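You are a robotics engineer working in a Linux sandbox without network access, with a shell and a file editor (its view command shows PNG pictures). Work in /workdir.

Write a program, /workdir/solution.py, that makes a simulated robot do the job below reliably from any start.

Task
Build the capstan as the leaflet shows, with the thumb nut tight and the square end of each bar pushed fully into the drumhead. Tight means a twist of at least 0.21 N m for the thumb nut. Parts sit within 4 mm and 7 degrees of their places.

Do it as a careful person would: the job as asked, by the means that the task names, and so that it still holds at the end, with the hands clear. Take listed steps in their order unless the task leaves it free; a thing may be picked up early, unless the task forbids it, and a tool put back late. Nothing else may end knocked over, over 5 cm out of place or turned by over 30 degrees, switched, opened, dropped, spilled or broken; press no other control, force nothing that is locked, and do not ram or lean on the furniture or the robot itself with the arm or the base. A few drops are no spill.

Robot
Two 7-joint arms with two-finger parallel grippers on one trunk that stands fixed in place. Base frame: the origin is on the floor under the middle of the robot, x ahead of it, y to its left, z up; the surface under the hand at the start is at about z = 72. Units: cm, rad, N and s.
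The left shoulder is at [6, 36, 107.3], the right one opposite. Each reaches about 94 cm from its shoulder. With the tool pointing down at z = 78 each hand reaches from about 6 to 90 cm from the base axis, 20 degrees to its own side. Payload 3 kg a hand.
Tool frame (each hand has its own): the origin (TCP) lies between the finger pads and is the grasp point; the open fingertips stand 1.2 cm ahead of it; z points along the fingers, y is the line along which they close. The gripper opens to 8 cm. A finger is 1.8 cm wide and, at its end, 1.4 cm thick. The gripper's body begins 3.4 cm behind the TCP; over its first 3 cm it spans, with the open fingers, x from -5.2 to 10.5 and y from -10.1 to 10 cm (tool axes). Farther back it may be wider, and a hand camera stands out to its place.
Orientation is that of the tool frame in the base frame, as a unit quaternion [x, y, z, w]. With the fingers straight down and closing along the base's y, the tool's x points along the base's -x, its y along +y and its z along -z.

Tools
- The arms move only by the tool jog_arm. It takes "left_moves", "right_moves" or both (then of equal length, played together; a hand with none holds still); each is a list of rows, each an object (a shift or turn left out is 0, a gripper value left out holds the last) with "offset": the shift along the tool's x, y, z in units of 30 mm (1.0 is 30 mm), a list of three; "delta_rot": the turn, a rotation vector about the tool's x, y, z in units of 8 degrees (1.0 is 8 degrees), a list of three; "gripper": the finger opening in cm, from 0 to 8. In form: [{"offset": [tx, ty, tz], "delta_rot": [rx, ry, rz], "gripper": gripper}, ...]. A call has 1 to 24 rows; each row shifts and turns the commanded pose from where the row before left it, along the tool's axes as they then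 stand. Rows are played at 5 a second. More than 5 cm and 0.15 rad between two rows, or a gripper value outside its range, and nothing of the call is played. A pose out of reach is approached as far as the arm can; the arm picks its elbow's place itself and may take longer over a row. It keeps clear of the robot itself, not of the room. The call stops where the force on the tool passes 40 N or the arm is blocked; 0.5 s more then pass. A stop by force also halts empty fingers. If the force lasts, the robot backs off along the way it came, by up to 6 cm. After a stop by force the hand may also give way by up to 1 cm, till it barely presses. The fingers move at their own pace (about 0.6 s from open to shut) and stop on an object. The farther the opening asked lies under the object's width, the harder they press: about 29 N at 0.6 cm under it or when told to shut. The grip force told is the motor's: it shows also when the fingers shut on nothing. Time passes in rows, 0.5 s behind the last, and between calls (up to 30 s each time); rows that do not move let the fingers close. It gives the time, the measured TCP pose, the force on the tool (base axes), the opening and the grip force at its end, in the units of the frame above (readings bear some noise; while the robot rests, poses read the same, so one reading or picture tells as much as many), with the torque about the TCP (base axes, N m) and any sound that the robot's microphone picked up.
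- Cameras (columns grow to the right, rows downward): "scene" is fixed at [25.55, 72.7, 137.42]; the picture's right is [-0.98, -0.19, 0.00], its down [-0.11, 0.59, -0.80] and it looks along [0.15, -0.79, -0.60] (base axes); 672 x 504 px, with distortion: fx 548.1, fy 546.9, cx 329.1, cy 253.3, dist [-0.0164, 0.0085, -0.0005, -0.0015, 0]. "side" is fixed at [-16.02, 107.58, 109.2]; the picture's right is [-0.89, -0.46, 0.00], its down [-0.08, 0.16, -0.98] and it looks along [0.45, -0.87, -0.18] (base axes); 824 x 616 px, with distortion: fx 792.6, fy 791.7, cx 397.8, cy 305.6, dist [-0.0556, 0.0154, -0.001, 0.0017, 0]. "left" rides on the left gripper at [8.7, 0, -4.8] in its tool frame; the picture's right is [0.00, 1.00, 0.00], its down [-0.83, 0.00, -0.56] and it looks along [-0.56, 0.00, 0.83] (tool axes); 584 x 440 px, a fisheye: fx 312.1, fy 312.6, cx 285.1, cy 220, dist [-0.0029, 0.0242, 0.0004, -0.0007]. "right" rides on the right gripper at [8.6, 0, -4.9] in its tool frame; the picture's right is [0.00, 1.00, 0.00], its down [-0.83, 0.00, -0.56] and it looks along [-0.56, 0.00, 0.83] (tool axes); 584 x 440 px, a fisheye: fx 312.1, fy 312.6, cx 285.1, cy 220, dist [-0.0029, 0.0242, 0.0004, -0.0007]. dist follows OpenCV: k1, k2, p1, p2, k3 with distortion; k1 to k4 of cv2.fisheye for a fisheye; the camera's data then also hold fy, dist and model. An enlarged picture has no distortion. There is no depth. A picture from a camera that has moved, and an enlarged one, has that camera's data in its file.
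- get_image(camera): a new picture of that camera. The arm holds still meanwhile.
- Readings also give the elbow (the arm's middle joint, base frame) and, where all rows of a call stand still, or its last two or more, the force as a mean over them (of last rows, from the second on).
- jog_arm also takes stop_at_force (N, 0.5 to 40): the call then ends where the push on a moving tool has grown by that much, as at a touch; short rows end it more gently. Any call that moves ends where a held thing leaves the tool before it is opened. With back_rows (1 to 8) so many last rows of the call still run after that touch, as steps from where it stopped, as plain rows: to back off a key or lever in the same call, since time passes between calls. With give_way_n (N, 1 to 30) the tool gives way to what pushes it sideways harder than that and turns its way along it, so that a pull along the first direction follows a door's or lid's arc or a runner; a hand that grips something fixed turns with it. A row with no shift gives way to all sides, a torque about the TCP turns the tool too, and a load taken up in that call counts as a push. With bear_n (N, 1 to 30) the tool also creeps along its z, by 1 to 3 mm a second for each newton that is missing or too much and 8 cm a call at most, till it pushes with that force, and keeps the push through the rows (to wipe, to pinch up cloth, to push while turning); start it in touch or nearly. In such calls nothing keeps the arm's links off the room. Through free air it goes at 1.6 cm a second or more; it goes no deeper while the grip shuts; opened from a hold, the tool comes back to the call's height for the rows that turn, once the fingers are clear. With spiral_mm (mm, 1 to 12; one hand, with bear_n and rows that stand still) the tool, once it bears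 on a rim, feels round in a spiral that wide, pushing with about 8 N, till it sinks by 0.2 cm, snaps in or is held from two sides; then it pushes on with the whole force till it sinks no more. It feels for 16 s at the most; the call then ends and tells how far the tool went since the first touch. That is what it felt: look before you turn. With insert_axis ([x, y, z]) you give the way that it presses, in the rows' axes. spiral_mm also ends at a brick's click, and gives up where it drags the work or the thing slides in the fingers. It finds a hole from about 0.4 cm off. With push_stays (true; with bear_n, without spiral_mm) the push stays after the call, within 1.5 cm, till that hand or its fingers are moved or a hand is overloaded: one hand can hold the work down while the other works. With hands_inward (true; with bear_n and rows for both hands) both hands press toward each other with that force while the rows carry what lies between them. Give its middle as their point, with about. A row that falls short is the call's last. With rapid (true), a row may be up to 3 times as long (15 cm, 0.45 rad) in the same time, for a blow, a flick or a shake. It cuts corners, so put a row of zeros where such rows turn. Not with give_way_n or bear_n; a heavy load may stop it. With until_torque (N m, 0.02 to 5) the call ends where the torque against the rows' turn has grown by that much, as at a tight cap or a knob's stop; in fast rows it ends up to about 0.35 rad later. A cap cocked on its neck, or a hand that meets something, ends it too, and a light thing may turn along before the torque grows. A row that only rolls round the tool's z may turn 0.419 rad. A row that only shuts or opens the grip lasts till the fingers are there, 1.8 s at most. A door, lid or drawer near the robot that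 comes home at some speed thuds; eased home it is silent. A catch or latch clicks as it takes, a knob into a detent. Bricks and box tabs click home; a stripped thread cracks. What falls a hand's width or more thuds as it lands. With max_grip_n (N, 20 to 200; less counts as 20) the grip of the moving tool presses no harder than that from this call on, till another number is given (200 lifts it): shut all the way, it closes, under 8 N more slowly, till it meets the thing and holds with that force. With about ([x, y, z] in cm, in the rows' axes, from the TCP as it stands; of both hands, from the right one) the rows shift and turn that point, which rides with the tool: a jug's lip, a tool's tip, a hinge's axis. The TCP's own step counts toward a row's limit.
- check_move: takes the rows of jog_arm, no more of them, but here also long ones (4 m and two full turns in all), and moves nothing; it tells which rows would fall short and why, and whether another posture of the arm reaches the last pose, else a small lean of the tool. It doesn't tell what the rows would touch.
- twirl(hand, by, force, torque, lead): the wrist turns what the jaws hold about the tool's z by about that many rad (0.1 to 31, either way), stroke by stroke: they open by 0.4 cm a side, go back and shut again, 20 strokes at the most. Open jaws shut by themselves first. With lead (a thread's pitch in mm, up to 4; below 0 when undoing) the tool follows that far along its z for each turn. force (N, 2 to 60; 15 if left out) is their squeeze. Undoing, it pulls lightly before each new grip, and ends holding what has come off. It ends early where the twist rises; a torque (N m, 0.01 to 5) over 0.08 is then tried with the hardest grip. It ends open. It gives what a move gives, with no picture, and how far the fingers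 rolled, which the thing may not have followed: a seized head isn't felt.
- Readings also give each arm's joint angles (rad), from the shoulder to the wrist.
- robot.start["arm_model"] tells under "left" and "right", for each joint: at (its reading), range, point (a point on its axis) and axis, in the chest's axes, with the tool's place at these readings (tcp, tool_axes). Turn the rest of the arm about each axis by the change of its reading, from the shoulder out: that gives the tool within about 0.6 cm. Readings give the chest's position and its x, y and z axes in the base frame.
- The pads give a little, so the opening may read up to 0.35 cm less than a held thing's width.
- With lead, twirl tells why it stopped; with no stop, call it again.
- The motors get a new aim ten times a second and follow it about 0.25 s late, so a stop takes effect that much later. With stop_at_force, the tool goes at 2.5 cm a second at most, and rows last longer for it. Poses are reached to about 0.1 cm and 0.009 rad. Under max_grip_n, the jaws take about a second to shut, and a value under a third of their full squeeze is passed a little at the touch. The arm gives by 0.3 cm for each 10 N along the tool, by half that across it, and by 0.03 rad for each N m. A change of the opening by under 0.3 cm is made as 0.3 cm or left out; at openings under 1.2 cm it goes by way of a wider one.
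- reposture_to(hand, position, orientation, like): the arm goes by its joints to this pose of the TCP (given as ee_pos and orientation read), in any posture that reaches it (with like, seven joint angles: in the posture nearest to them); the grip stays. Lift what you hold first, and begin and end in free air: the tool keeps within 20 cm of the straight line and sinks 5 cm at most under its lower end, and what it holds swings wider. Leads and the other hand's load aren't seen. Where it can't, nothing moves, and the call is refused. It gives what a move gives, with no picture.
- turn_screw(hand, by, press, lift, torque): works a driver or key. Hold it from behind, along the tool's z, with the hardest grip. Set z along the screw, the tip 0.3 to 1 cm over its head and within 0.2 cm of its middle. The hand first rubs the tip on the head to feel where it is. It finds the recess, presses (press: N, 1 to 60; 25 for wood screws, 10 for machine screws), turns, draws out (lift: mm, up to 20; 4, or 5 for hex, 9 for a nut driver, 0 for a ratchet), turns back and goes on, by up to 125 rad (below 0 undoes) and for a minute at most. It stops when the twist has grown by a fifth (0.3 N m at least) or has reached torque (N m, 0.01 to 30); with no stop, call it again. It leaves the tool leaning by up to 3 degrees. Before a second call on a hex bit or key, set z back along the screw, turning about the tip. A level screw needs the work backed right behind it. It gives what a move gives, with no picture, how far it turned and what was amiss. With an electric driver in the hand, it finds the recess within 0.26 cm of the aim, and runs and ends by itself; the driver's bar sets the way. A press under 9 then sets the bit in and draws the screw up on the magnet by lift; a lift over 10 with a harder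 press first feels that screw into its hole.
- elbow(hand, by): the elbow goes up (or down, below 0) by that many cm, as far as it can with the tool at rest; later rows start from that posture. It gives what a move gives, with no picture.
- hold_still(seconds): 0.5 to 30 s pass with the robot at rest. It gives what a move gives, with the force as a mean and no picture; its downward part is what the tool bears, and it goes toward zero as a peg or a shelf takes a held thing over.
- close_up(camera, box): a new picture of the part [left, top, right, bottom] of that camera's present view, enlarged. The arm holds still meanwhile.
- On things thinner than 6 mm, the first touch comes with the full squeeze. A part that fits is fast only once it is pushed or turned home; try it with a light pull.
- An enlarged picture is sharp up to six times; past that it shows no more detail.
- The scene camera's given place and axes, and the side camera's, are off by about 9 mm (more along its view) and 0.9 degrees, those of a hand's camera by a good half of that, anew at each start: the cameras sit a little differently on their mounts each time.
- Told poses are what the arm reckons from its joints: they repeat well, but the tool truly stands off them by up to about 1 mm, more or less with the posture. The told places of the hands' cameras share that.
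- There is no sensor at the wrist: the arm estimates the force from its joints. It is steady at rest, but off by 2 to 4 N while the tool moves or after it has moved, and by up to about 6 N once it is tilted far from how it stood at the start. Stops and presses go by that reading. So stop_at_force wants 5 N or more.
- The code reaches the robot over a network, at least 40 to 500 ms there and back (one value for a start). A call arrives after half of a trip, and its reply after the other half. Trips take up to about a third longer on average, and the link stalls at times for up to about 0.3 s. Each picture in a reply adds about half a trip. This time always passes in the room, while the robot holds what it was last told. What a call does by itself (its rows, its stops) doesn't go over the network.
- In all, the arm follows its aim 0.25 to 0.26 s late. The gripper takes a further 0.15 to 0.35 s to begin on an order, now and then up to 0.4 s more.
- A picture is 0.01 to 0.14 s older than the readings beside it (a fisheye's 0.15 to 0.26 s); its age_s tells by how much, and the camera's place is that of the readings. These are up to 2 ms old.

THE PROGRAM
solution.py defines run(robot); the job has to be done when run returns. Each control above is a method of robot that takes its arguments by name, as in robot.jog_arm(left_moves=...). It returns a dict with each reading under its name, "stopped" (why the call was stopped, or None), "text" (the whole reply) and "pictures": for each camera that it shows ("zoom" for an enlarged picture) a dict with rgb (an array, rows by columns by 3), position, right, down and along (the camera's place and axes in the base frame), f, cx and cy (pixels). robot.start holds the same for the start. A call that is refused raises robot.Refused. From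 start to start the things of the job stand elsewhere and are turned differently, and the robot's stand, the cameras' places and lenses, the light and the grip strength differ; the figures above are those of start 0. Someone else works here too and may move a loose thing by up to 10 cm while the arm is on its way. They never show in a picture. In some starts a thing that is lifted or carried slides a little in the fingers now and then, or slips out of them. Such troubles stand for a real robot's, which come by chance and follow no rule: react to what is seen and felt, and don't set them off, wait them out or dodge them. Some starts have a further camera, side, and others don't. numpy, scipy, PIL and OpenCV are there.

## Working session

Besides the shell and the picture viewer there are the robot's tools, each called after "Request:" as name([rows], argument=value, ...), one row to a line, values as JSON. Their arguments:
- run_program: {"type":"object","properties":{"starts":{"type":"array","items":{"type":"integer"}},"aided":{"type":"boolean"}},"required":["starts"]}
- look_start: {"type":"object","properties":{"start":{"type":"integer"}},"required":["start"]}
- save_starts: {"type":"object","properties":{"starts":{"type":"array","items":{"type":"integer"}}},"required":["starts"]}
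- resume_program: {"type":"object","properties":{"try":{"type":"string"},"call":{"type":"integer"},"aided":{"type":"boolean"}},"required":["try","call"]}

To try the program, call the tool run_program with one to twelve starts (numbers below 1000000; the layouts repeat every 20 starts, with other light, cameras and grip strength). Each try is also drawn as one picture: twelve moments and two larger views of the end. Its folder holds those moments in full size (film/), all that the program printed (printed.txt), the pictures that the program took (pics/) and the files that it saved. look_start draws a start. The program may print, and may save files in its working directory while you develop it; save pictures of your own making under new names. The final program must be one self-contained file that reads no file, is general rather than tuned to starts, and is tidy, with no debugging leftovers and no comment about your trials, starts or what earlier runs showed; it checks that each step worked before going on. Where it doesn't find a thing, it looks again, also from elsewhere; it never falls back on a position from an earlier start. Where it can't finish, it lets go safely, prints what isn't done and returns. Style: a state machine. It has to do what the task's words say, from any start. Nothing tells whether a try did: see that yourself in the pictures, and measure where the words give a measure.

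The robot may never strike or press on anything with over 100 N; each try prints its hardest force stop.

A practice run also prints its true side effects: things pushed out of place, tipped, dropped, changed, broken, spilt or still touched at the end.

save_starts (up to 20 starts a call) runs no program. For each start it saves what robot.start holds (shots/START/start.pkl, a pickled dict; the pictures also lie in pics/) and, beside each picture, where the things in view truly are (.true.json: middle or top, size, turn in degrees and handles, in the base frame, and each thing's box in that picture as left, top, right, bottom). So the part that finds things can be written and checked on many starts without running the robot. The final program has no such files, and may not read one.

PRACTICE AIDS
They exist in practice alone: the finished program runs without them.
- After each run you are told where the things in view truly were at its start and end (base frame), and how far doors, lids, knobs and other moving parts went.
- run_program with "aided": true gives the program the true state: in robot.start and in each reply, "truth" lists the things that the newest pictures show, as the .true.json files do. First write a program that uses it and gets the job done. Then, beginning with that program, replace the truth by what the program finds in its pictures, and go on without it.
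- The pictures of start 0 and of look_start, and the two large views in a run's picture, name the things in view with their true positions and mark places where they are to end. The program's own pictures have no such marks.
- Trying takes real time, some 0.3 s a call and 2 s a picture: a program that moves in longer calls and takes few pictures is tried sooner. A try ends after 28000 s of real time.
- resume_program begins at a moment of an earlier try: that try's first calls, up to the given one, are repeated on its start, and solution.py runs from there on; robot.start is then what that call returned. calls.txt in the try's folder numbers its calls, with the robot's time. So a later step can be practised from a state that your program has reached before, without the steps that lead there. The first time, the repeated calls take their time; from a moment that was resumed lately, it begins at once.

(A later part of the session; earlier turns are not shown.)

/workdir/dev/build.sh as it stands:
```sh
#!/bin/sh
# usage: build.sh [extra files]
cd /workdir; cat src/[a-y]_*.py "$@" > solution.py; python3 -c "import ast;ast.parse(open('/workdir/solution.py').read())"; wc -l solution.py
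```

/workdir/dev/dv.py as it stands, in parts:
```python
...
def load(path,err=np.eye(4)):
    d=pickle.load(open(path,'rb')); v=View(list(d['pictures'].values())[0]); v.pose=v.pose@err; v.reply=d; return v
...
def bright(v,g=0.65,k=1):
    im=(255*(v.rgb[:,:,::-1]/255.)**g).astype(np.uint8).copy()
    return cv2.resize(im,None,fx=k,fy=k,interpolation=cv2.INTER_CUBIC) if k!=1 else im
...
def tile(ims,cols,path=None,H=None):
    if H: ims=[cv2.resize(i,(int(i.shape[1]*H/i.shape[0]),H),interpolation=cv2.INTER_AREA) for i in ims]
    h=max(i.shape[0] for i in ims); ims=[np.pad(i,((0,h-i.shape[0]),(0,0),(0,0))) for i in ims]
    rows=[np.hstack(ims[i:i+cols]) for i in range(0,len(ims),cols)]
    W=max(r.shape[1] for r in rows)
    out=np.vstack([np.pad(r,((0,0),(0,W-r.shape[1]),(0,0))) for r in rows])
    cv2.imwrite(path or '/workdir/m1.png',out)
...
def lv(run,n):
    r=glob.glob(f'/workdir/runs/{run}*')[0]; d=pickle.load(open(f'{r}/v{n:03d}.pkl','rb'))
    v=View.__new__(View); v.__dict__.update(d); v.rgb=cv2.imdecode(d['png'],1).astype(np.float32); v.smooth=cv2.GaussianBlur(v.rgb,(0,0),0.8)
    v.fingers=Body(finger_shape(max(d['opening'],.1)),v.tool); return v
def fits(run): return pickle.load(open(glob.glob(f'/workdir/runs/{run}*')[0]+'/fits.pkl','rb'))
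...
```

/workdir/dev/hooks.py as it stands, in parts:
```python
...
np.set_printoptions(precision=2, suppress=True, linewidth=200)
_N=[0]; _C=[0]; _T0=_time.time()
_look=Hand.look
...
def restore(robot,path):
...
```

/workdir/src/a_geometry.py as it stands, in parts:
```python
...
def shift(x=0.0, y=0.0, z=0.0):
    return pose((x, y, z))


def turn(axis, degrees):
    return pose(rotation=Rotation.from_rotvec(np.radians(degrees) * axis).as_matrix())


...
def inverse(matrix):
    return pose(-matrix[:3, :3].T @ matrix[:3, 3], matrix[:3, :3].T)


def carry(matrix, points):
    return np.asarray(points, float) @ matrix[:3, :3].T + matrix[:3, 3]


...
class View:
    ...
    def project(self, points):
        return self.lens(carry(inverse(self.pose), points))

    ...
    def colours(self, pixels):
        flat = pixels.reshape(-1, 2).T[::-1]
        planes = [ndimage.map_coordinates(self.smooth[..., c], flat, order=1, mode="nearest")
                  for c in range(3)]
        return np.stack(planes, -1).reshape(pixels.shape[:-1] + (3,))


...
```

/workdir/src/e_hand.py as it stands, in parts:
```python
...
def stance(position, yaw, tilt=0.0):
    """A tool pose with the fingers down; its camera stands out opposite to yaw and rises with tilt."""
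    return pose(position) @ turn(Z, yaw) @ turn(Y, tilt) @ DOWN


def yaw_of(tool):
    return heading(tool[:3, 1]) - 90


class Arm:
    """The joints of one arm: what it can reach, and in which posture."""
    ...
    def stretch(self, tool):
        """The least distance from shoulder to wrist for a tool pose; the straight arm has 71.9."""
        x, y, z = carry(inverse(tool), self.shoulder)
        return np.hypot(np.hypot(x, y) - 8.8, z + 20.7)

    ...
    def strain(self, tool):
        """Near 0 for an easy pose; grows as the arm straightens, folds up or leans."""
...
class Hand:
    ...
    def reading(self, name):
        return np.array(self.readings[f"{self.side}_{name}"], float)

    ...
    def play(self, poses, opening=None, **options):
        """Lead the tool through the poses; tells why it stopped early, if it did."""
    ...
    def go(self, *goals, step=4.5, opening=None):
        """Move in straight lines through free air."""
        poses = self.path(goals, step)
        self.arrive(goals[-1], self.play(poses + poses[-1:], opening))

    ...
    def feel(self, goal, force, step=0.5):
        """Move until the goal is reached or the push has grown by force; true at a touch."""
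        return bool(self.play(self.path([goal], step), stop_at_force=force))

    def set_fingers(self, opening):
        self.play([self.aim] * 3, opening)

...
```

View /workdir/m1.png

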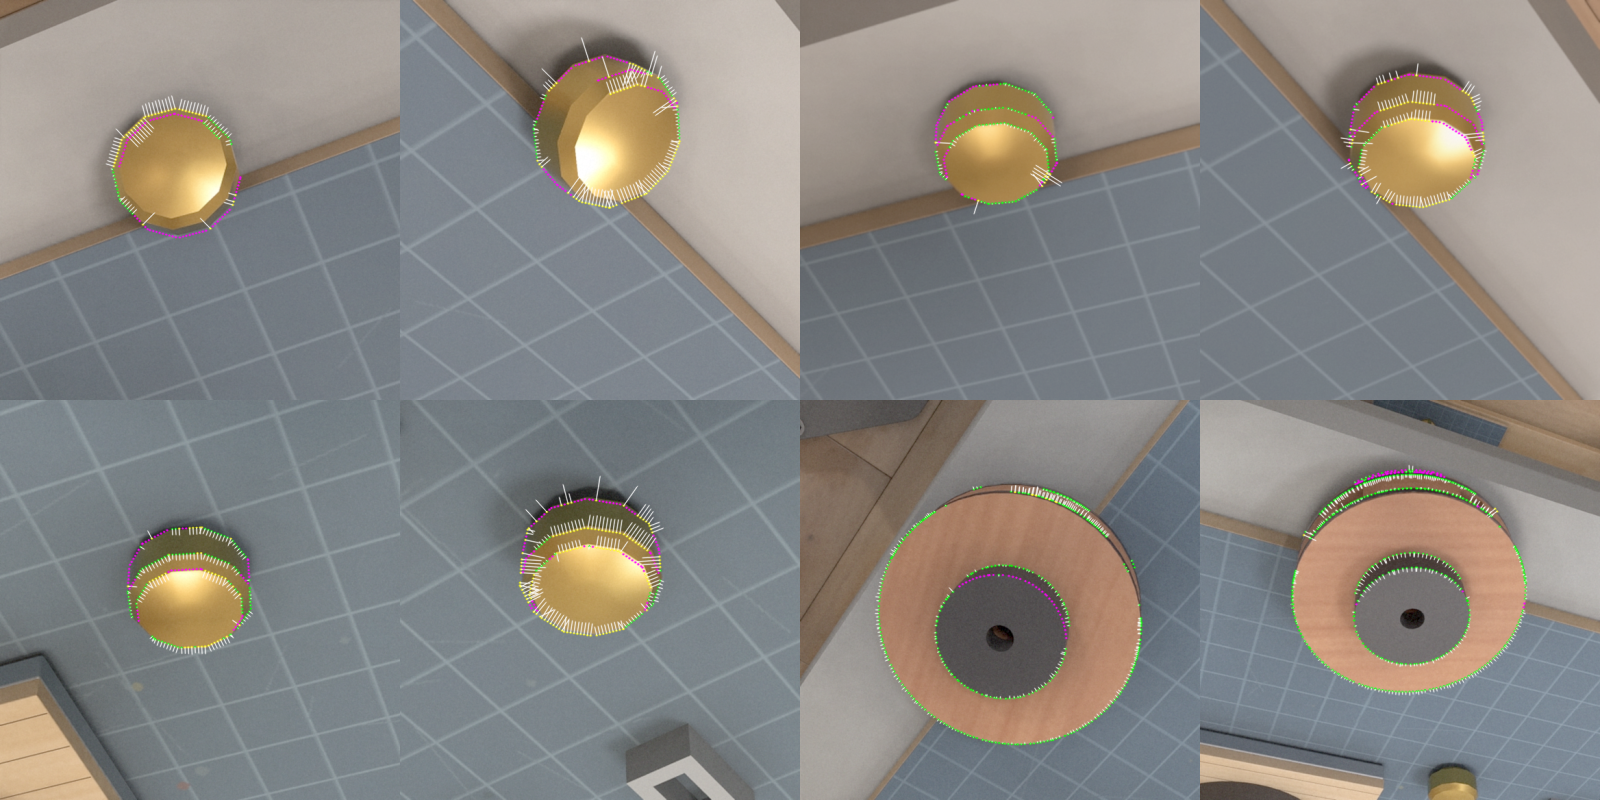

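```bash
cd /workdir; python3 - <<'E'
import re,glob,numpy as np
R=[]
for f in glob.glob('runs/02[4-6]*/printed.txt'):
    for l in open(f):
        m=re.match(r'\s+t([\d.]+) ([lr]) (\w+) .*?p\[([^\]]+)\] a\[([^\]]+)\]',l)
        if m and float(m[1])>60:
            p=np.array(m[4].split(),float); s=1 if m[2]=='l' else -1
            R.append((np.hypot(p[0]-34,p[1]+36*s),f[5:17],m[1],m[2],m[3],p,m[5]))
R.sort(key=lambda r:r[0])
seen=set()
for r in R:
    k=(r[1],round(r[0]/3))
    if k in seen: continue
    seen.add(k); print(r)
    if len(seen)>14: break
E
cat > dev/t27.py <<'E'
exec(open('/workdir/dev/dv.py').read())
st=pickle.load(open('/workdir/shots/8/start.pkl','rb'))
A=Arm(st,'left')
for p in ((32.6,33.3),(35.8,27.2),(30,30),(28,36)):
  for tilt in (0,15,-15):
    print(p,tilt,[round(A.strain(stance((*p,76.5),y,tilt)),1) for y in range(-180,180,30)],[round(A.stretch(stance((*p,76.5),y,tilt))) for y in (0,)])
print(np.degrees(np.array(st['arm_model']['left']['range'])))
E
python3 dev/t27.py
```

```text
(np.float64(15.384475941675754), '026_start4/p', '260.6', 'r', 'jog_a', array([43.45, 23.86, 93.78]), '90.  -0.1 -6.2')
(np.float64(15.866045506048442), '026_start8/p', '335.2', 'r', 'jog_a', array([43.55, 23.33, 93.69]), '90.   0.  -6.2')
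(np.float64(19.963008290335402), '026_start4/p', '133.0', 'r', 'jog_a', array([43.44, 18.41, 80.74]), '90.1 -0.2 -6. ')
(np.float64(22.694389174419303), '026_start13/', '636.4', 'r', 'jog_a', array([50.32, 20.23, 87.48]), '-28.1   0.1  -8. ')
(np.float64(28.276415968081956), '026_start13/', '854.8', 'l', 'jog_a', array([ 55.59, -17.74,  76.73]), '90.3 -0.9  7.4')
(np.float64(29.511523173160686), '026_start13/', '629.3', 'r', 'repos', array([51.34, 12.12, 89.19]), '46.6  0.1 -8.2')
(np.float64(30.22482423439382), '025_start2/p', '276.1', 'r', 'jog_a', array([58.5 , 18.3 , 80.63]), '89.8  0.1 -6.1')
(np.float64(31.636387277943097), '026_start13/', '794.4', 'l', 'jog_a', array([ 59.87, -17.79,  74.66]), '90.  -0.2  7.5')
(np.float64(34.13274820462015), '026_start19/', '308.2', 'r', 'jog_a', array([43.34,  3.17, 88.8 ]), '-35.6   0.1  -7.9')
(np.float64(35.409038394172754), '026_start13/', '800.3', 'l', 'repos', array([ 61.84, -14.12,  90.46]), '62.2  0.   0. ')
(np.float64(35.85751943456212), '026_start4/p', '176.4', 'l', 'repos', array([45.51, -2.04, 93.58]), '30.1  0.1 -6.1')
(np.float64(37.22970453817758), '026_start8/p', '346.4', 'r', 'jog_a', array([49.1 ,  1.97, 80.21]), '90.  -0.2 -5.7')
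(np.float64(37.701599435567715), '026_start8/p', '351.5', 'r', 'jog_a', array([49.09,  1.45, 89.21]), '90.  -0.2 -5.7')
(np.float64(38.02284839409062), '026_start4/p', '329.8', 'l', 'jog_a', array([23.11,  0.43, 87.69]), '20.2  0.1 -8.1')
(np.float64(38.215829181112895), '026_start13/', '715.3', 'r', 'jog_a', array([61.4 ,  9.36, 82.09]), '-30.4  -0.1  -0.1')
(32.6, 33.3) 0 [1000.0, 1000.0, 1000.0, 1000.0, 1000.0, 1000.0, 1000.0, 1000.0, 1000.0, 1000.0, 1000.0, 1000.0] [21]
(32.6, 33.3) 15 [1000.0, 1000.0, 1000.0, 1000.0, np.float64(0.5), np.float64(0.3), np.float64(0.2), np.float64(0.3), np.float64(0.7), 1000.0, 1000.0, 1000.0] [25]
(32.6, 33.3) -15 [np.float64(0.2), np.float64(0.3), np.float64(0.7), 1000.0, 1000.0, 1000.0, 1000.0, 1000.0, 1000.0, 1000.0, np.float64(0.6), np.float64(1.0)] [18]
(35.8, 27.2) 0 [np.float64(0.3), np.float64(0.3), np.float64(0.3), np.float64(0.3), np.float64(0.3), np.float64(0.3), np.float64(0.3), np.float64(0.3), np.float64(0.3), np.float64(0.3), np.float64(0.3), np.float64(0.3)] [24]
(35.8, 27.2) 15 [1000.0, np.float64(0.8), np.float64(0.4), np.float64(0.1), np.float64(0.0), np.float64(0.0), np.float64(0.0), np.float64(0.1), np.float64(0.1), np.float64(0.4), np.float64(0.8), 1000.0] [29]
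(35.8, 27.2) -15 [np.float64(0.0), np.float64(0.1), np.float64(0.1), np.float64(0.4), np.float64(0.8), 1000.0, 1000.0, np.float64(1.2), np.float64(0.5), np.float64(0.2), np.float64(0.3), np.float64(0.0)] [22]
(30, 30) 0 [1000.0, 1000.0, 1000.0, 1000.0, 1000.0, 1000.0, 1000.0, 1000.0, 1000.0, 1000.0, 1000.0, 1000.0] [19]
(30, 30) 15 [1000.0, 1000.0, 1000.0, 1000.0, np.float64(1.0), np.float64(0.6), np.float64(0.6), np.float64(0.9), 1000.0, 1000.0, 1000.0, 1000.0] [23]
(30, 30) -15 [np.float64(0.6), np.float64(0.9), 1000.0, 1000.0, 1000.0, 1000.0, 1000.0, 1000.0, 1000.0, 1000.0, np.float64(1.2), np.float64(0.6)] [17]
(28, 36) 0 [1000.0, 1000.0, 1000.0, 1000.0, 1000.0, 1000.0, 1000.0, 1000.0, 1000.0, 1000.0, 1000.0, 1000.0] [17]
(28, 36) 15 [1000.0, 1000.0, 1000.0, 1000.0, 1000.0, 1000.0, 1000.0, 1000.0, 1000.0, 1000.0, 1000.0, 1000.0] [21]
(28, 36) -15 [1000.0, 1000.0, 1000.0, 1000.0, 1000.0, 1000.0, 1000.0, 1000.0, 1000.0, 1000.0, 1000.0, 1000.0] [15]
[[-164.  164.]
 [ -99.   99.]
 [-164.  164.]
 [   6.  174.]
 [-164.  164.]
 [ -33.  179.]
 [-209.  119.]]
```

```bash
cd /workdir; awk '/CHECK thumb/{f=1} f{print}' runs/026_start19/printed.txt | cut -c1-200 | grep -v "repos" | tail -62
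```

```text
hold planned [-0.05 -0.03 -0.01 -0.   -0.   -0.  ]
    t582.3 r jog_a 2  p[ 68.23 -22.88  74.45] a[89.8 -0.2 -0.2] F[ 2. -2. -0.] M[0.22 0.04 0.12] w0.72 j[10 45 1 105 -1 30 -77] 
    t583.8 r jog_a 4  p[ 68.24 -22.9   76.45] a[89.8 -0.2 -0.2] F[ 2. -2.  0.] M[0.08 0.18 0.08] w0.72 j[12 42 0 106 0 32 -78] 
    t585.3 r jog_a 4  p[ 68.17 -22.89  89.2 ] a[89.8 -0.2 -0.3] F[ 1. -2. -0.] M[ 0.23 -0.03  0.06] w0.72 j[11 28 1 108 -1 44 -78] 
  look v068 right zoom
  fit#121 BAR [68] share 0.85 at [66.76 -5.12 88.84] d [0.03 0.02 0.06] [ 0.  -0.2 -0. ]
hold seen [-0.02 -0.01  0.05 -0.   -0.   -0.  ]
  look v069 right zoom
  fit#122 BARREL [69] share 0.89 at [69.03  0.22 72.88] d [ 0.07  0.03 -0.02] [ 0.  -0.  -0.1]
  fit#123 DRUMHEAD [69] share 0.91 at [69.04  0.23 80.49] d [ 0.   -0.    0.01] [-0. -0. -0.]
holes -3.25 0.15373659839496898
    t589.7 r jog_a 7  p[68.37 -8.58 82.05] a[85.7  0.   0. ] F[ 2. -2. -0.] M[0.23 0.09 0.03] w0.72 j[23 42 1 96 -1 43 -61] 
before [ 2.91  0.01 -0.02]
    t592.2 r jog_a 15 {'stop_at_force': 6} p[68.45 -7.17 82.04] a[85.7  0.   0. ] F[-0. -2. -0.] M[ 0.21 -0.14  0.05] w0.72 j[23 43 1 94 -1 43 -60] stopped in row 9 (right hand): TOUCH
pushed [ 1.5  -0.02 -0.03]
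    t594.7 r jog_a 9 {'stop_at_force': 8} p[68.55 -5.79 82.04] a[85.4 -0.3 -0.2] F[-3. -6.  0.] M[ 0.22 -0.11  0.13] w0.72 j[25 44 1 92 -1 44 -59] 
pushed [ 0.12 -0.01 -0.02]
    t596.4 r jog_a 2  p[68.55 -5.79 82.06] a[85.4 -0.4 -0.3] F[ 1. -2. -0.] M[ 0.26 -0.15  0.07] w1.73 j[25 44 1 92 -1 44 -59] 
    t597.9 r jog_a 4  p[68.56 -5.62 84.56] a[85.4 -0.4 -0.3] F[ 3. -2. -1.] M[0.16 0.12 0.02] w1.73 j[24 41 2 92 -2 46 -59] 
    t599.5 r jog_a 2  p[68.53 -5.65 87.48] a[85.4 -0.4 -0.3] F[ 2. -2.  0.] M[0.33 0.1  0.02] w4.72 j[24 38 2 92 -2 49 -59] 
  look v070 right zoom
  fit#124 BARREL [70] share 0.77 at [69.01  0.17 72.88] d [-0.05  0.03  0.  ] [ 0. -0. -0.]
  fit#125 BAR [70] share 0.61 at [68.84 -1.88 81.76] d [ 0.05 -0.    0.01] [ 0.2  0.1 -0.1]
CHECK bar 4 0.6090909090909091 [ 0.05 -0.    0.01  0.    0.   -0.  ]
STATE 599.5 call 270 real 831 cpu 36
CHOSE bar 3 -151 right [ 72.61 -24.    73.3 ]
    t601.1 r jog_a 2  p[68.51 -5.65 89.09] a[85.4 -0.4 -0.3] F[ 2. -3. -1.] M[ 0.38 -0.01 -0.02] w8.0 j[24 37 2 92 -2 50 -59] 
    t604.4 r jog_a 2  p[ 65.82 -25.06  86.61] a[10.2 -0.2 -7.9] F[ 2. -2. -1.] M[ 0.19  0.11 -0.01] w8.0 j[11 24 -1 121 0 27 0] 
  look v071 right zoom
    t606.0 r jog_a 2  p[ 65.81 -25.08  89.19] a[10.2 -0.2 -7.9] F[ 0. -2.  0.] M[ 0.09 -0.12  0.04] w8.0 j[11 21 -1 121 0 30 0] 
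    t610.0 r jog_a 2  p[ 69.75 -17.71  86.67] a[-64.9  -0.   -8. ] F[ 0. -2. -0.] M[ 0.3  -0.14  0.05] w8.0 j[18 34 -1 102 -11 44 90] 
  look v072 right zoom
  fit#126 BAR [71, 72] share 0.85 at [ 72.4  -18.9   74.14] d [ 0.26 -0.04 -0.07] [ 0.1  0.5 -0.1]
  fit#127 BAR [71, 72] share 0.28 at [ 72.11 -29.27  73.97] d [-0.25  0.51 -0.08] [-0.7 -1.6 -3.2]
measured 0.8543417366946778 [ 72.4  -18.9   74.14] -90.09793185427971 [-0.   -0.01  1.  ] False
way 0.508883693307966 right [ 3.9   0.    0.37  3.14 -0.    0.  ] None
    t612.5 r jog_a 2  p[ 69.77 -17.68  89.18] a[-64.9   0.   -8. ] F[ 1. -0.  1.] M[ 0.09 -0.03  0.02] w4.3 j[18 32 -1 102 -10 46 89] 
    t618.9 r jog_a 4  p[ 72.37 -22.85  77.94] a[90.2 -0.4 -0.6] F[ 1. -1.  0.] M[ 0.16 -0.21  0.12] w4.3 j[11 46 1 96 0 38 -79] 
  look v073 right zoom
  fit#128 BAR [73, 71, 72] share 0.89 at [ 72.42 -18.92  74.13] d [ 0.03  0.02 -0.02] [-0.1 -0.1 -0.1]
  fit#129 BAR [73] share 0.95 at [ 72.43 -18.94  74.13] d [ 0.02  0.02 -0.  ] [ 0. -0. -0.]
    t620.9 r jog_a 2  p[ 72.41 -22.8   76.68] a[89.8  0.1 -0.2] F[-0. -3. -0.] M[ 0.41 -0.12  0.04] w2.21 j[11 47 1 95 0 38 -79] 
    t622.6 r jog_a 5 {'stop_at_force': 10} p[ 72.43 -22.82  74.51] a[89.8  0.1 -0.2] F[ 2. -3. -1.] M[0.2  0.   0.11] w2.21 j[11 50 1 94 0 36 -79] 
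hold planned [ 0.03 -0.01 -0.03  0.    0.   -0.  ]
    t623.9 r jog_a 2  p[ 72.42 -22.83  74.52] a[89.8  0.1 -0.2] F[ 2. -3. -1.] M[ 0.22 -0.01  0.1 ] w0.7 j[11 50 1 94 0 36 -79] 
    t625.2 r jog_a 3  p[ 72.45 -22.82  76.5 ] a[89.8  0.1 -0.2] F[ 1. -1. -0.] M[ 0.21 -0.05 -0.04] w0.7 j[11 48 1 95 0 38 -78] 
    t626.7 r jog_a 4  p[ 72.4  -22.88  89.14] a[89.8 -0.1 -0.2] F[ 2. -2.  0.] M[ 0.16 -0.04  0.04] w0.7 j[10 34 2 97 -1 49 -78] 
  look v074 right zoom
  fit#130 BAR [74] share 0.58 at [65.33 -4.31 88.79] d [ 0.01  0.   -0.  ] [-0.  -0.4 -0.1]
hold seen [ 0.04 -0.   -0.03  0.   -0.01 -0.  ]
  look v075 right zoom
  fit#131 BARREL [75] share 0.77 at [68.99  0.18 72.9 ] d [0.02 0.01 0.02] [0. 0. 0.]
  fit#132 DRUMHEAD [75] share 0.93 at [68.99  0.18 80.51] d [-0.01  0.01  0.01] [-0. -0. -0.]
holes -3.75 0.16494843140624407
    t632.4 r jog_a 7  p[61.13 -3.57 82.08] a[25.1 -0.2 -0.3] F[ 2. -3.  0.] M[ 0.21 -0.05  0.16] w0.7 j[30 36 0 107 -1 37 6] 
before [ 2.84  0.08 -0.06]
    t634.1 r jog_a 15 {'stop_at_force': 6} p[61.66 -3.31 82.1 ] a[25.1 -0.2 -0.3] F[ 2. -2.  1.] M[0.26 0.1  0.18] w0.7 j[30 36 0 105 -1 38 6] stopped in row 5 (right hand): TOUCH
pushed [ 2.25  0.06 -0.04]
    t635.4 r jog_a 13 {'stop_at_force': 8} p[61.67 -3.3  82.1 ] a[25.1 -0.2 -0.3] F[ 1. -1. -1.] M[ 0.14 -0.07  0.21] w0.7 j[30 36 0 105 -1 38 6] stopped in row 3 (right hand): TOUCH
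pushed [ 2.24  0.06 -0.04]
PUSH_BAR: the bar does not go in
  look v076 right wide
```

```bash
cd /workdir; cat > dev/t28.py <<'E'
exec(open('/workdir/dev/dv.py').read())
v=lv('026_start19',76); im=bright(v,0.55)
a=cv2.resize(im[100:330,170:400],None,fx=3.5,fy=3.5,interpolation=cv2.INTER_CUBIC)
tile([a,bright(lv('026_start19',75),0.55),bright(lv('026_start19',74),0.55)],3,H=600)
E
python3 dev/t28.py
```

```text
(no output)
```

View /workdir/m1.png

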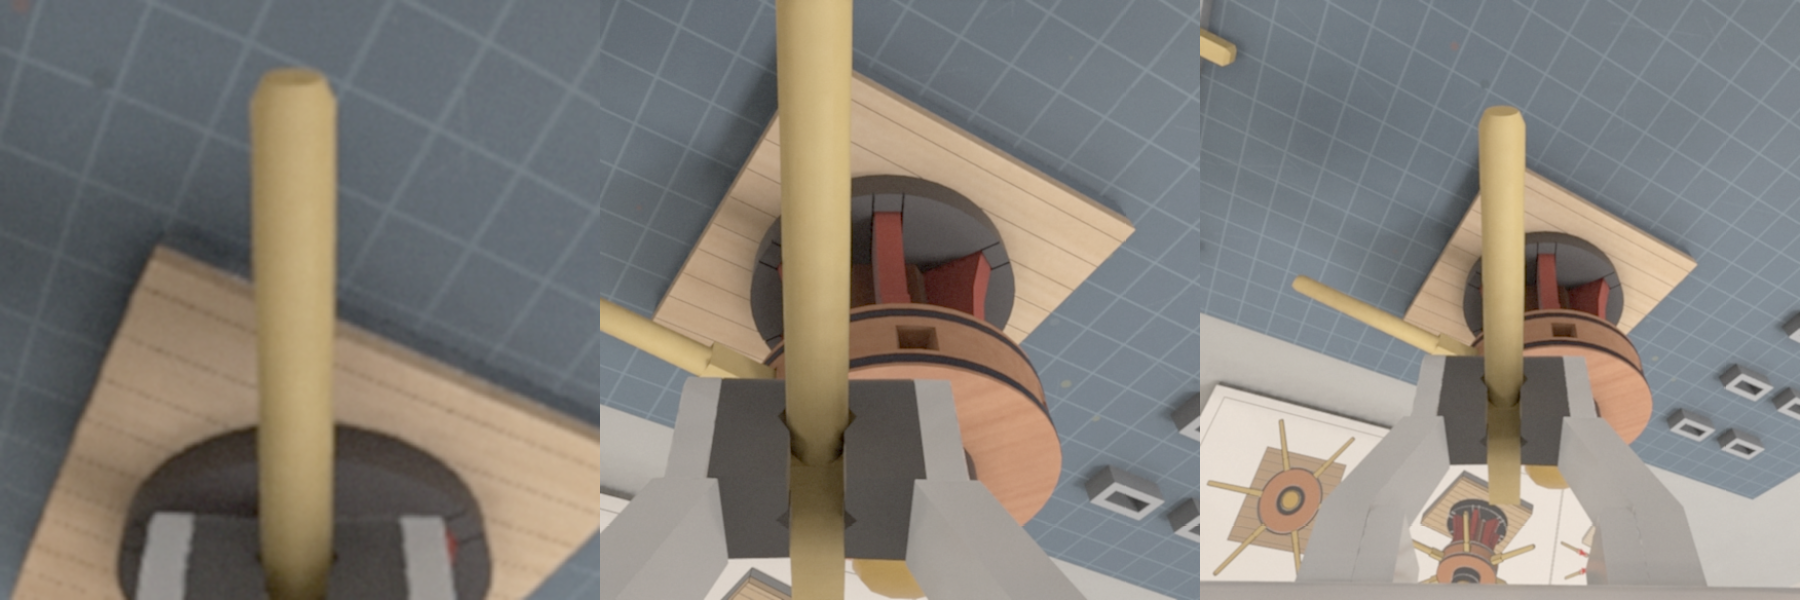

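```bash
cd /workdir; cat > dev/t28.py <<'E'
exec(open('/workdir/dev/dv.py').read())
v=lv('026_start19',76); im=bright(v,0.55)
a=cv2.resize(im[300:440,200:380],None,fx=6,fy=6,interpolation=cv2.INTER_CUBIC)
tile([a,im],3,H=700)
E
python3 dev/t28.py
```

```text
(no output)
```

View /workdir/m1.png

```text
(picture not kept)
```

```bash
cd /workdir; tail -12 runs/026_start19/calls.txt | cut -c1-200; head -3 runs/026_start19/calls.txt | cut -c1-200; ls runs/026_start19 | grep state
```

```text
283 620.9 s jog_arm
284 622.6 s jog_arm
285 623.9 s jog_arm
286 625.2 s jog_arm
287 626.7 s jog_arm
288 629.4 s reposture_to
289 629.6 s close_up
290 630.0 s close_up
291 632.4 s jog_arm
292 634.1 s jog_arm
293 635.4 s jog_arm
294 635.5 s get_image
1 1.8 s reposture_to
2 3.4 s reposture_to
3 3.6 s get_image
state_140.8.pkl
state_177.7.pkl
state_214.0.pkl
state_254.4.pkl
state_293.9.pkl
state_345.8.pkl
state_554.5.pkl
state_58.0.pkl
state_599.5.pkl
state_99.0.pkl
```

```bash
cd /workdir; python3 - <<'E'
p='dev/hooks.py'; s=open(p).read()
s=s.replace("_N=[0]; _C=[0]","""_print=print; _LOG=open('log.txt','a')
def print(*a,**k):
    _print(*a,file=_LOG,flush=True)
    t=' '.join(map(str,a))
    if t[:2].isupper() and not t.startswith(('CHECK ','CHOSE','STATE')) or t.startswith(('Not','The ')): _print(t[:160])
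_N=[0]; _C=[0]""")
open(p,'w').write(s)
E
cat > dev/res.py <<'E'

def run(robot):
    job=restore(robot,'/workdir/runs/026_start19/state_599.5.pkl'); h=job.hands[1]; h.aim=h.pose; T=h.pose
    for dy,dz in [(0,0),(0,-0.1),(0,0.1),(0,-0.2),(0,0.2),(0,-0.3),(0,0.3),(0.1,0),(-0.1,0),(0.2,0),(-0.2,0),(0,0)]:
        h.go(T@shift(0,dy,dz),step=0.5); p0=(inverse(T)@h.pose)[:3,3]
        s=h.feel(T@shift(-1.2,dy,dz),6,0.2); p1=(inverse(T)@h.pose)[:3,3]
        print('PROBE',dy,dz,p0,p1,s)
        h.go(T@shift(0,dy,dz),step=0.5)
E
dev/build.sh dev/hooks.py dev/res.py
```

```text
1583 solution.py
```

Request:
resume_program(try="026_start19", call=291)

```text
start 19: the program ran to its end; ended at 682 s after 36 calls; force stops 0; side effects: capstan bar1 is still touched; picture: runs/027_start19/film.png
truly, at the start (base frame, cm): capstan whelp middle [75.5, 18.5, 75.8], turned -90.0 degrees; capstan whelp middle [75.5, 24.0, 75.8], turned -90.0 degrees; capstan whelp middle [69.5, 18.5, 75.8], turned -90.0 degrees; capstan whelp middle [69.5, 24.0, 75.8], turned -90.0 degrees; capstan whelp middle [63.5, 18.5, 75.8], turned -90.0 degrees; capstan whelp middle [63.5, 24.0, 75.8], turned -90.0 degrees; drumhead middle [48.5, -0.6, 74.4], turned -150.0 degrees; capstan bar middle [76.5, -24.0, 74.1], turned -90.0 degrees; capstan bar middle [72.3, -24.0, 74.1], turned -90.0 degrees; capstan bar middle [68.1, -24.0, 74.1], turned -90.0 degrees; capstan bar middle [63.9, -24.0, 74.1], turned -90.0 degrees; capstan bar middle [59.7, -24.0, 74.1], turned -90.0 degrees; capstan bar middle [55.5, -24.0, 74.1], turned -90.0 degrees; thumb nut middle [47.9, 21.9, 72.9], turned 153.0 degrees; capstan barrel middle [69.0, 0.0, 78.7], turned -90.0 degrees; capstan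 board middle [66.0, 0.0, 72.9], turned -90.0 degrees
truly, at the end (base frame, cm): capstan whelp middle [66.5, -1.2, 77.4], turned -151.0 degrees; capstan whelp middle [69.1, 3.0, 77.4], turned 89.0 degrees; capstan whelp middle [69.0, -2.7, 77.4], turned -91.0 degrees; capstan whelp middle [66.6, 1.6, 77.4], turned 149.0 degrees; capstan whelp middle [71.5, -1.4, 77.4], turned -31.0 degrees; capstan whelp middle [71.6, 1.5, 77.4], turned 29.0 degrees; drumhead middle [69.1, 0.2, 82.1], turned 145.0 degrees; capstan bar middle [76.6, -24.1, 74.1], turned -90.0 degrees; capstan bar middle [60.0, -4.1, 81.7], turned -155.0 degrees; capstan bar middle [68.5, -7.0, 81.6], turned -95.0 degrees; capstan bar middle [64.0, -24.1, 74.1], turned -90.0 degrees; capstan bar middle [59.8, -24.1, 74.1], turned -90.0 degrees; capstan bar middle [55.6, -24.1, 74.1], turned -90.0 degrees; thumb nut middle [69.1, 0.2, 84.7], turned 132.0 degrees; capstan board middle [66.2, -0.1, 72.9], turned -90.0 degrees; capstan barrel middle [69.1, 0.2, 78.7], turned -91.0 degrees
PROBE 0 0 [ 0.01  0.   -0.  ] [-0.64 -0.01 -0.06] True
PROBE 0 -0.1 [ 0.03 -0.03 -0.07] [-1.19 -0.   -0.06] False
PROBE 0 0.1 [ 0.01 -0.03  0.16] [-0.47 -0.    0.12] True
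PROBE 0 -0.2 [-0.05 -0.01 -0.16] [-1.14  0.01 -0.11] False
PROBE 0 0.2 [-0.03 -0.03  0.21] [-0.5   0.    0.19] True
PROBE 0 -0.3 [ 0.04 -0.02 -0.3 ] [-1.17  0.02 -0.19] False
PROBE 0 0.3 [ 0.06 -0.    0.31] [-0.45  0.01  0.25] True
PROBE 0.1 0 [0.01 0.07 0.09] [-0.48  0.04  0.05] True
PROBE -0.1 0 [-0.02 -0.06 -0.04] [-0.49 -0.09 -0.01] True
PROBE 0.2 0 [-0.04  0.19  0.02] [-0.47  0.18 -0.02] True
PROBE -0.2 0 [-0.04 -0.16  0.04] [-0.48 -0.19  0.06] True
PROBE 0 0 [-0.05 -0.01 -0.05] [-0.5   0.03 -0.04] True
```

```bash
cd /workdir; grep -n "fit#.*DRUMHEAD\|CHECK bar\|fit#.*BARREL" runs/026_start13/printed.txt | tail -26 | cut -c1-150; cat > dev/t29.py <<'E'
exec(open('/workdir/dev/dv.py').read())
ims=[]
for run in ('026_start13','026_start19'):
  F=fits(run)
  for name,vs,p0,p1,r in F:
    if name=='DRUMHEAD' and len(vs)==1 and r>0.6 and (p1[2,3]>80):
        v=lv(run,vs[0]); 
        a=np.radians(np.arange(-180,180,0.1)); z=np.arange(2.6,-0.4,-0.01)
        P=np.stack(np.broadcast_arrays(4.4*np.cos(a)[None],4.4*np.sin(a)[None],z[:,None]),-1)
        e=carry(inverse(p1),v.eye); c=int((np.degrees(np.arctan2(e[1],e[0]))+180)*10)
        P=np.roll(P,400-c,axis=1)[:,:800]
        im=v.colours(v.project(carry(p1,P)))
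        im=(255*(im[:,:,::-1]/255)**0.55).astype(np.uint8).copy()
        for zz in (0,0.5,1.0,1.5,2.0): 
            for x in range(0,800,100): cv2.line(im,(x,int((2.6-zz)*100)),(x+12,int((2.6-zz)*100)),(0,255,0),1)
        cv2.putText(im,f'{run[-2:]} v{vs[0]} z{p1[2,3]:.2f}',(5,20),0,0.6,(255,255,255),1)
        ims.append(im)
tile(ims[:10],2)
E
python3 dev/t29.py
```

```text
415:  fit#115 BARREL [61] share 0.95 at [69.11  5.11 72.88] d [-0.03 -0.02  0.01] [-0.  0. -0.]
437:  fit#116 BARREL [62] share 0.55 at [69.05  5.16 72.89] d [0.04 0.06 0.  ] [ 0.  -0.   0.2]
471:  fit#123 BARREL [67] share 0.84 at [68.84  5.09 72.88] d [-0.06  0.22 -0.01] [ 0.1 -0.   0.6]
472:  fit#124 DRUMHEAD [67] share 0.91 at [68.81  5.09 80.5 ] d [-0.01  0.02  0.01] [ 0. -0. -0.]
482:  fit#125 BARREL [68] share 0.79 at [68.94  5.05 72.89] d [-0.05 -0.1   0.01] [ 0.   0.  -0.4]
484:CHECK bar 3 0.8378378378378378 [ 0.05 -0.   -0.01 -0.    0.01 -0.  ]
551:  fit#137 BARREL [77] share 0.74 at [69.05  5.17 72.81] d [ 0.12 -0.12 -0.08] [-0.   0.  -0.2]
552:  fit#138 DRUMHEAD [77] share 0.91 at [69.03  5.19 80.42] d [0.   0.02 0.01] [ 0. -0. -0.]
562:  fit#139 BARREL [78] share 0.75 at [69.07  5.1  72.9 ] d [-0.07 -0.02  0.09] [-0.   0.   0.1]
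564:CHECK bar 5 0.6181818181818182 [ 0.    0.01 -0.01 -0.    0.01 -0.01]
597:  fit#146 BARREL [83] share 0.83 at [68.91  5.06 72.86] d [-0.05  0.16 -0.04] [-0.1 -0.1 -0.1]
598:  fit#147 DRUMHEAD [83] share 0.92 at [68.87  5.06 80.47] d [0.   0.03 0.01] [ 0. -0. -0.]
608:  fit#148 BARREL [84] share 0.73 at [68.95  5.05 72.89] d [-0.01 -0.04  0.03] [ 0.  -0.   0.1]
610:CHECK bar 2 0.8125 [ 0.04  0.01 -0.01  0.    0.01 -0.01]
642:  fit#155 BARREL [89] share 0.87 at [68.93  4.98 72.88] d [-0.07  0.02 -0.01] [ 0.   0.  -0.1]
643:  fit#156 DRUMHEAD [89] share 0.92 at [68.91  5.   80.5 ] d [0.02 0.02 0.02] [-0.  0.  0.]
653:  fit#157 BARREL [90] share 0.76 at [68.96  5.03 72.88] d [ 0.05 -0.03  0.  ] [0.  0.  0.1]
655:CHECK bar 4 0.6272727272727273 [ 0.08 -0.01 -0.03  0.    0.01  0.  ]
693:  fit#164 BARREL [95] share 0.70 at [69.1   5.16 72.93] d [ 0.14 -0.14  0.05] [-0.1  0.  -0. ]
694:  fit#165 DRUMHEAD [95] share 0.94 at [69.06  5.19 80.55] d [0.02 0.02 0.01] [ 0.  0. -0.]
704:  fit#166 BARREL [96] share 0.75 at [69.07  5.19 72.9 ] d [ 0.03  0.02 -0.04] [-0.  -0.  -0.1]
706:CHECK bar 6 0.8229166666666666 [ 0.01  0.01 -0.   -0.    0.01 -0.  ]
745:  fit#173 BARREL [101] share 0.76 at [69.08  5.21 72.92] d [ 0.02 -0.01  0.02] [-0.  0. -0.]
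746:  fit#174 DRUMHEAD [101] share 0.95 at [69.03  5.23 80.55] d [0.01 0.03 0.03] [-0. -0.  0.]
758:  fit#175 BARREL [102] share 0.78 at [69.07  5.17 72.91] d [-0.04  0.01 -0.01] [-0.   0.   0.1]
760:CHECK bar 1 0.8586956521739131 [ 0.   -0.01 -0.02  0.    0.01  0.  ]
```

View /workdir/m1.png

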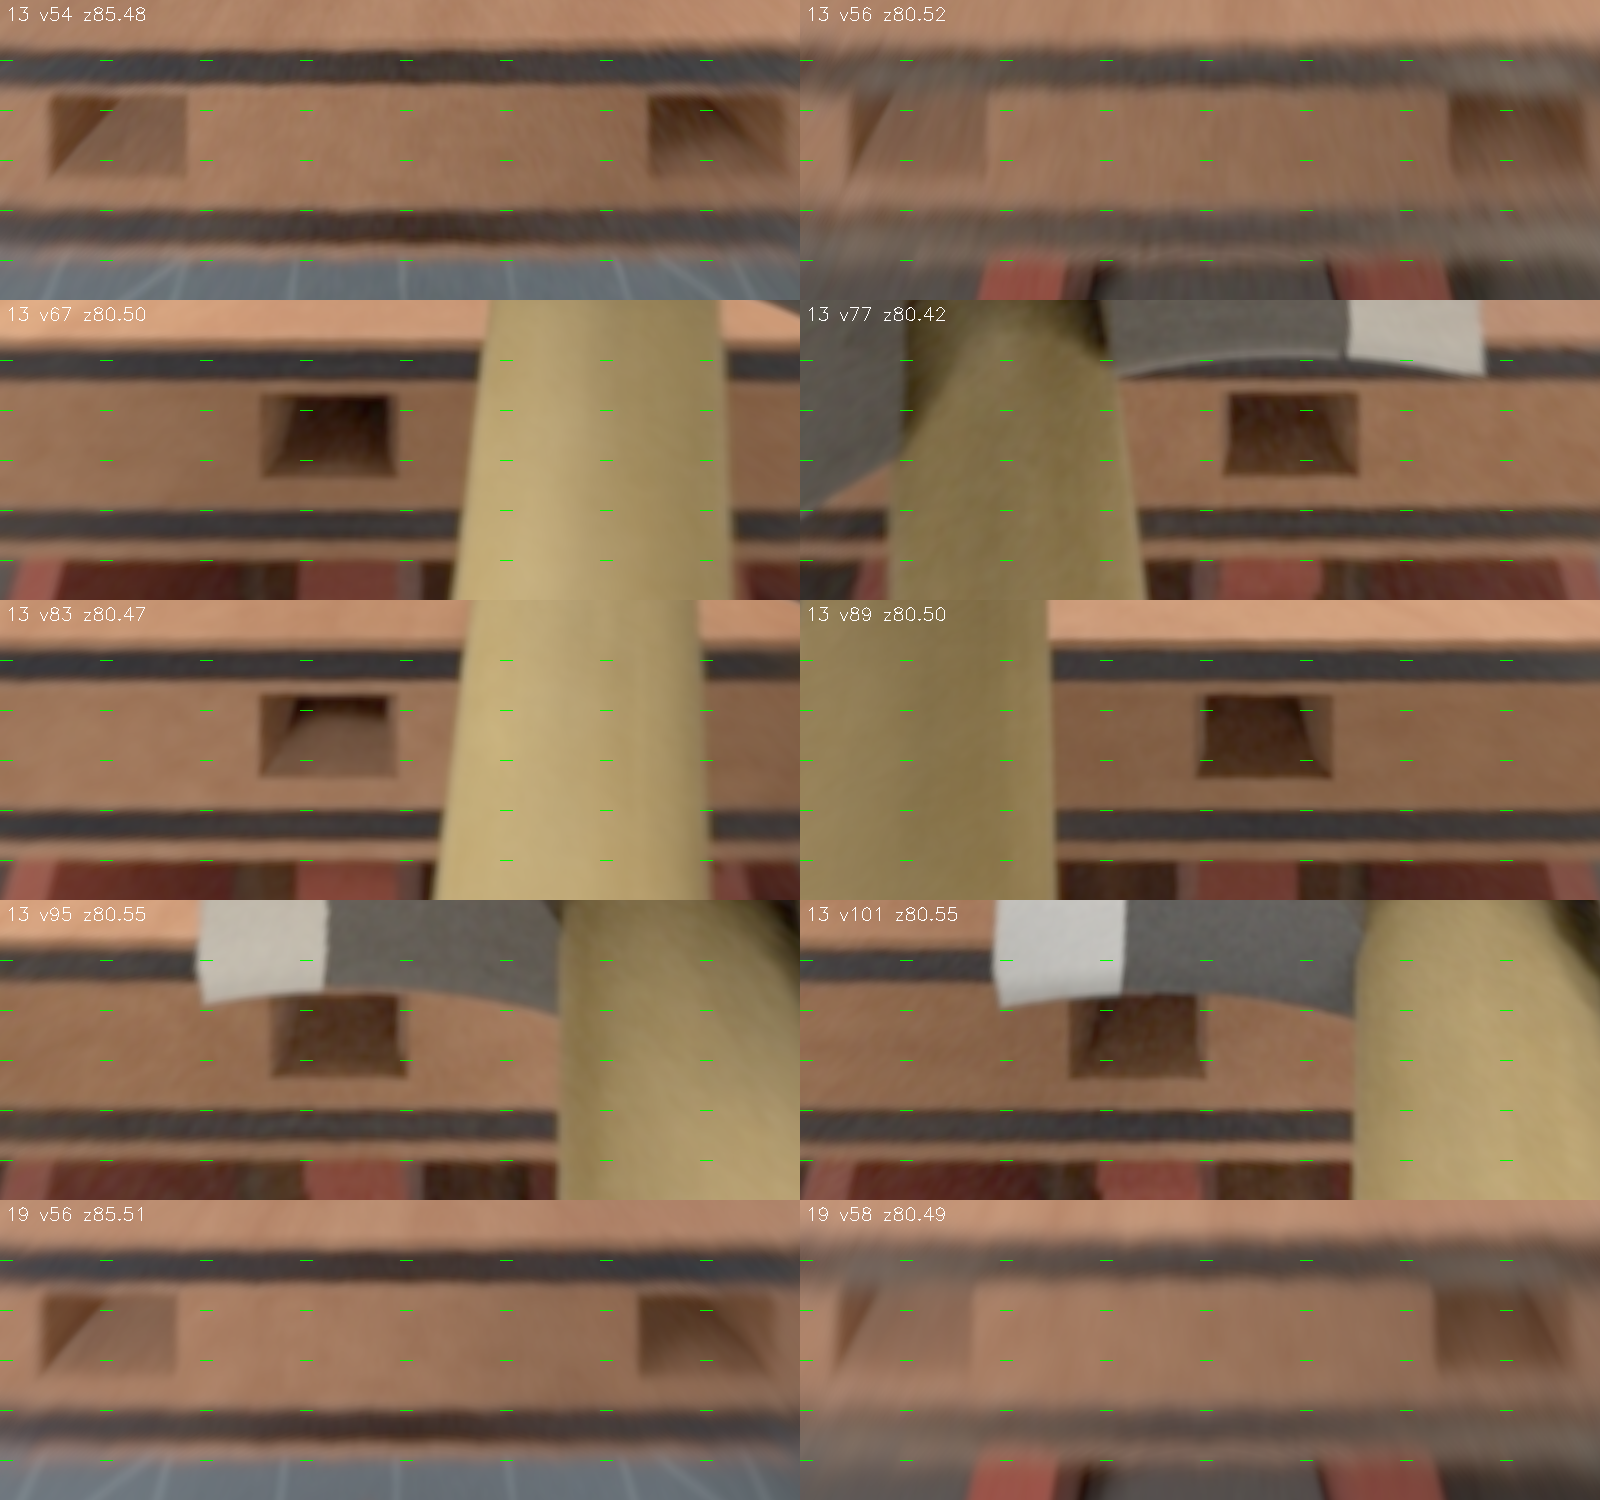

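```bash
cd /workdir; grep -n twirl runs/026_start19/calls.txt; cat > dev/res.py <<'E'

def run(robot):
    job=restore(robot,'/workdir/runs/026_start19/state_345.8.pkl'); h=job.hands[0]; h.aim=h.pose
    def tr():
        r=robot.get_image(camera='scene'); t=r['truth']; t=t['things'] if isinstance(t,dict) else t
        return [(x['name'][-6:],x['yaw'],x['centre']) for x in t if x['name'] in('thumb nut','drumhead','capstan barrel')]
    print('PROBE',tr())
    h.go(shift(z=0.15)@h.aim,step=0.5)
    h.set_fingers(0); print('PROBE',tr(),h.opening,h.reading('moment'),h.reading('gripper_force'))
    for sgn,n in ((1,10),(-1,12)):
      for k in range(n):
        g=h.aim@turn(Z,3*sgn); h.play([h.aim,g,g,g,g]); h.aim=g
        print('PROBE',round(yaw_of(h.pose),1),h.opening,h.reading('moment')[2],[x[1] for x in tr()])
E
dev/build.sh dev/hooks.py dev/res.py
```

```text
233:233 439.5 s twirl
234:234 503.9 s twirl
235:235 542.3 s twirl
1588 solution.py
```

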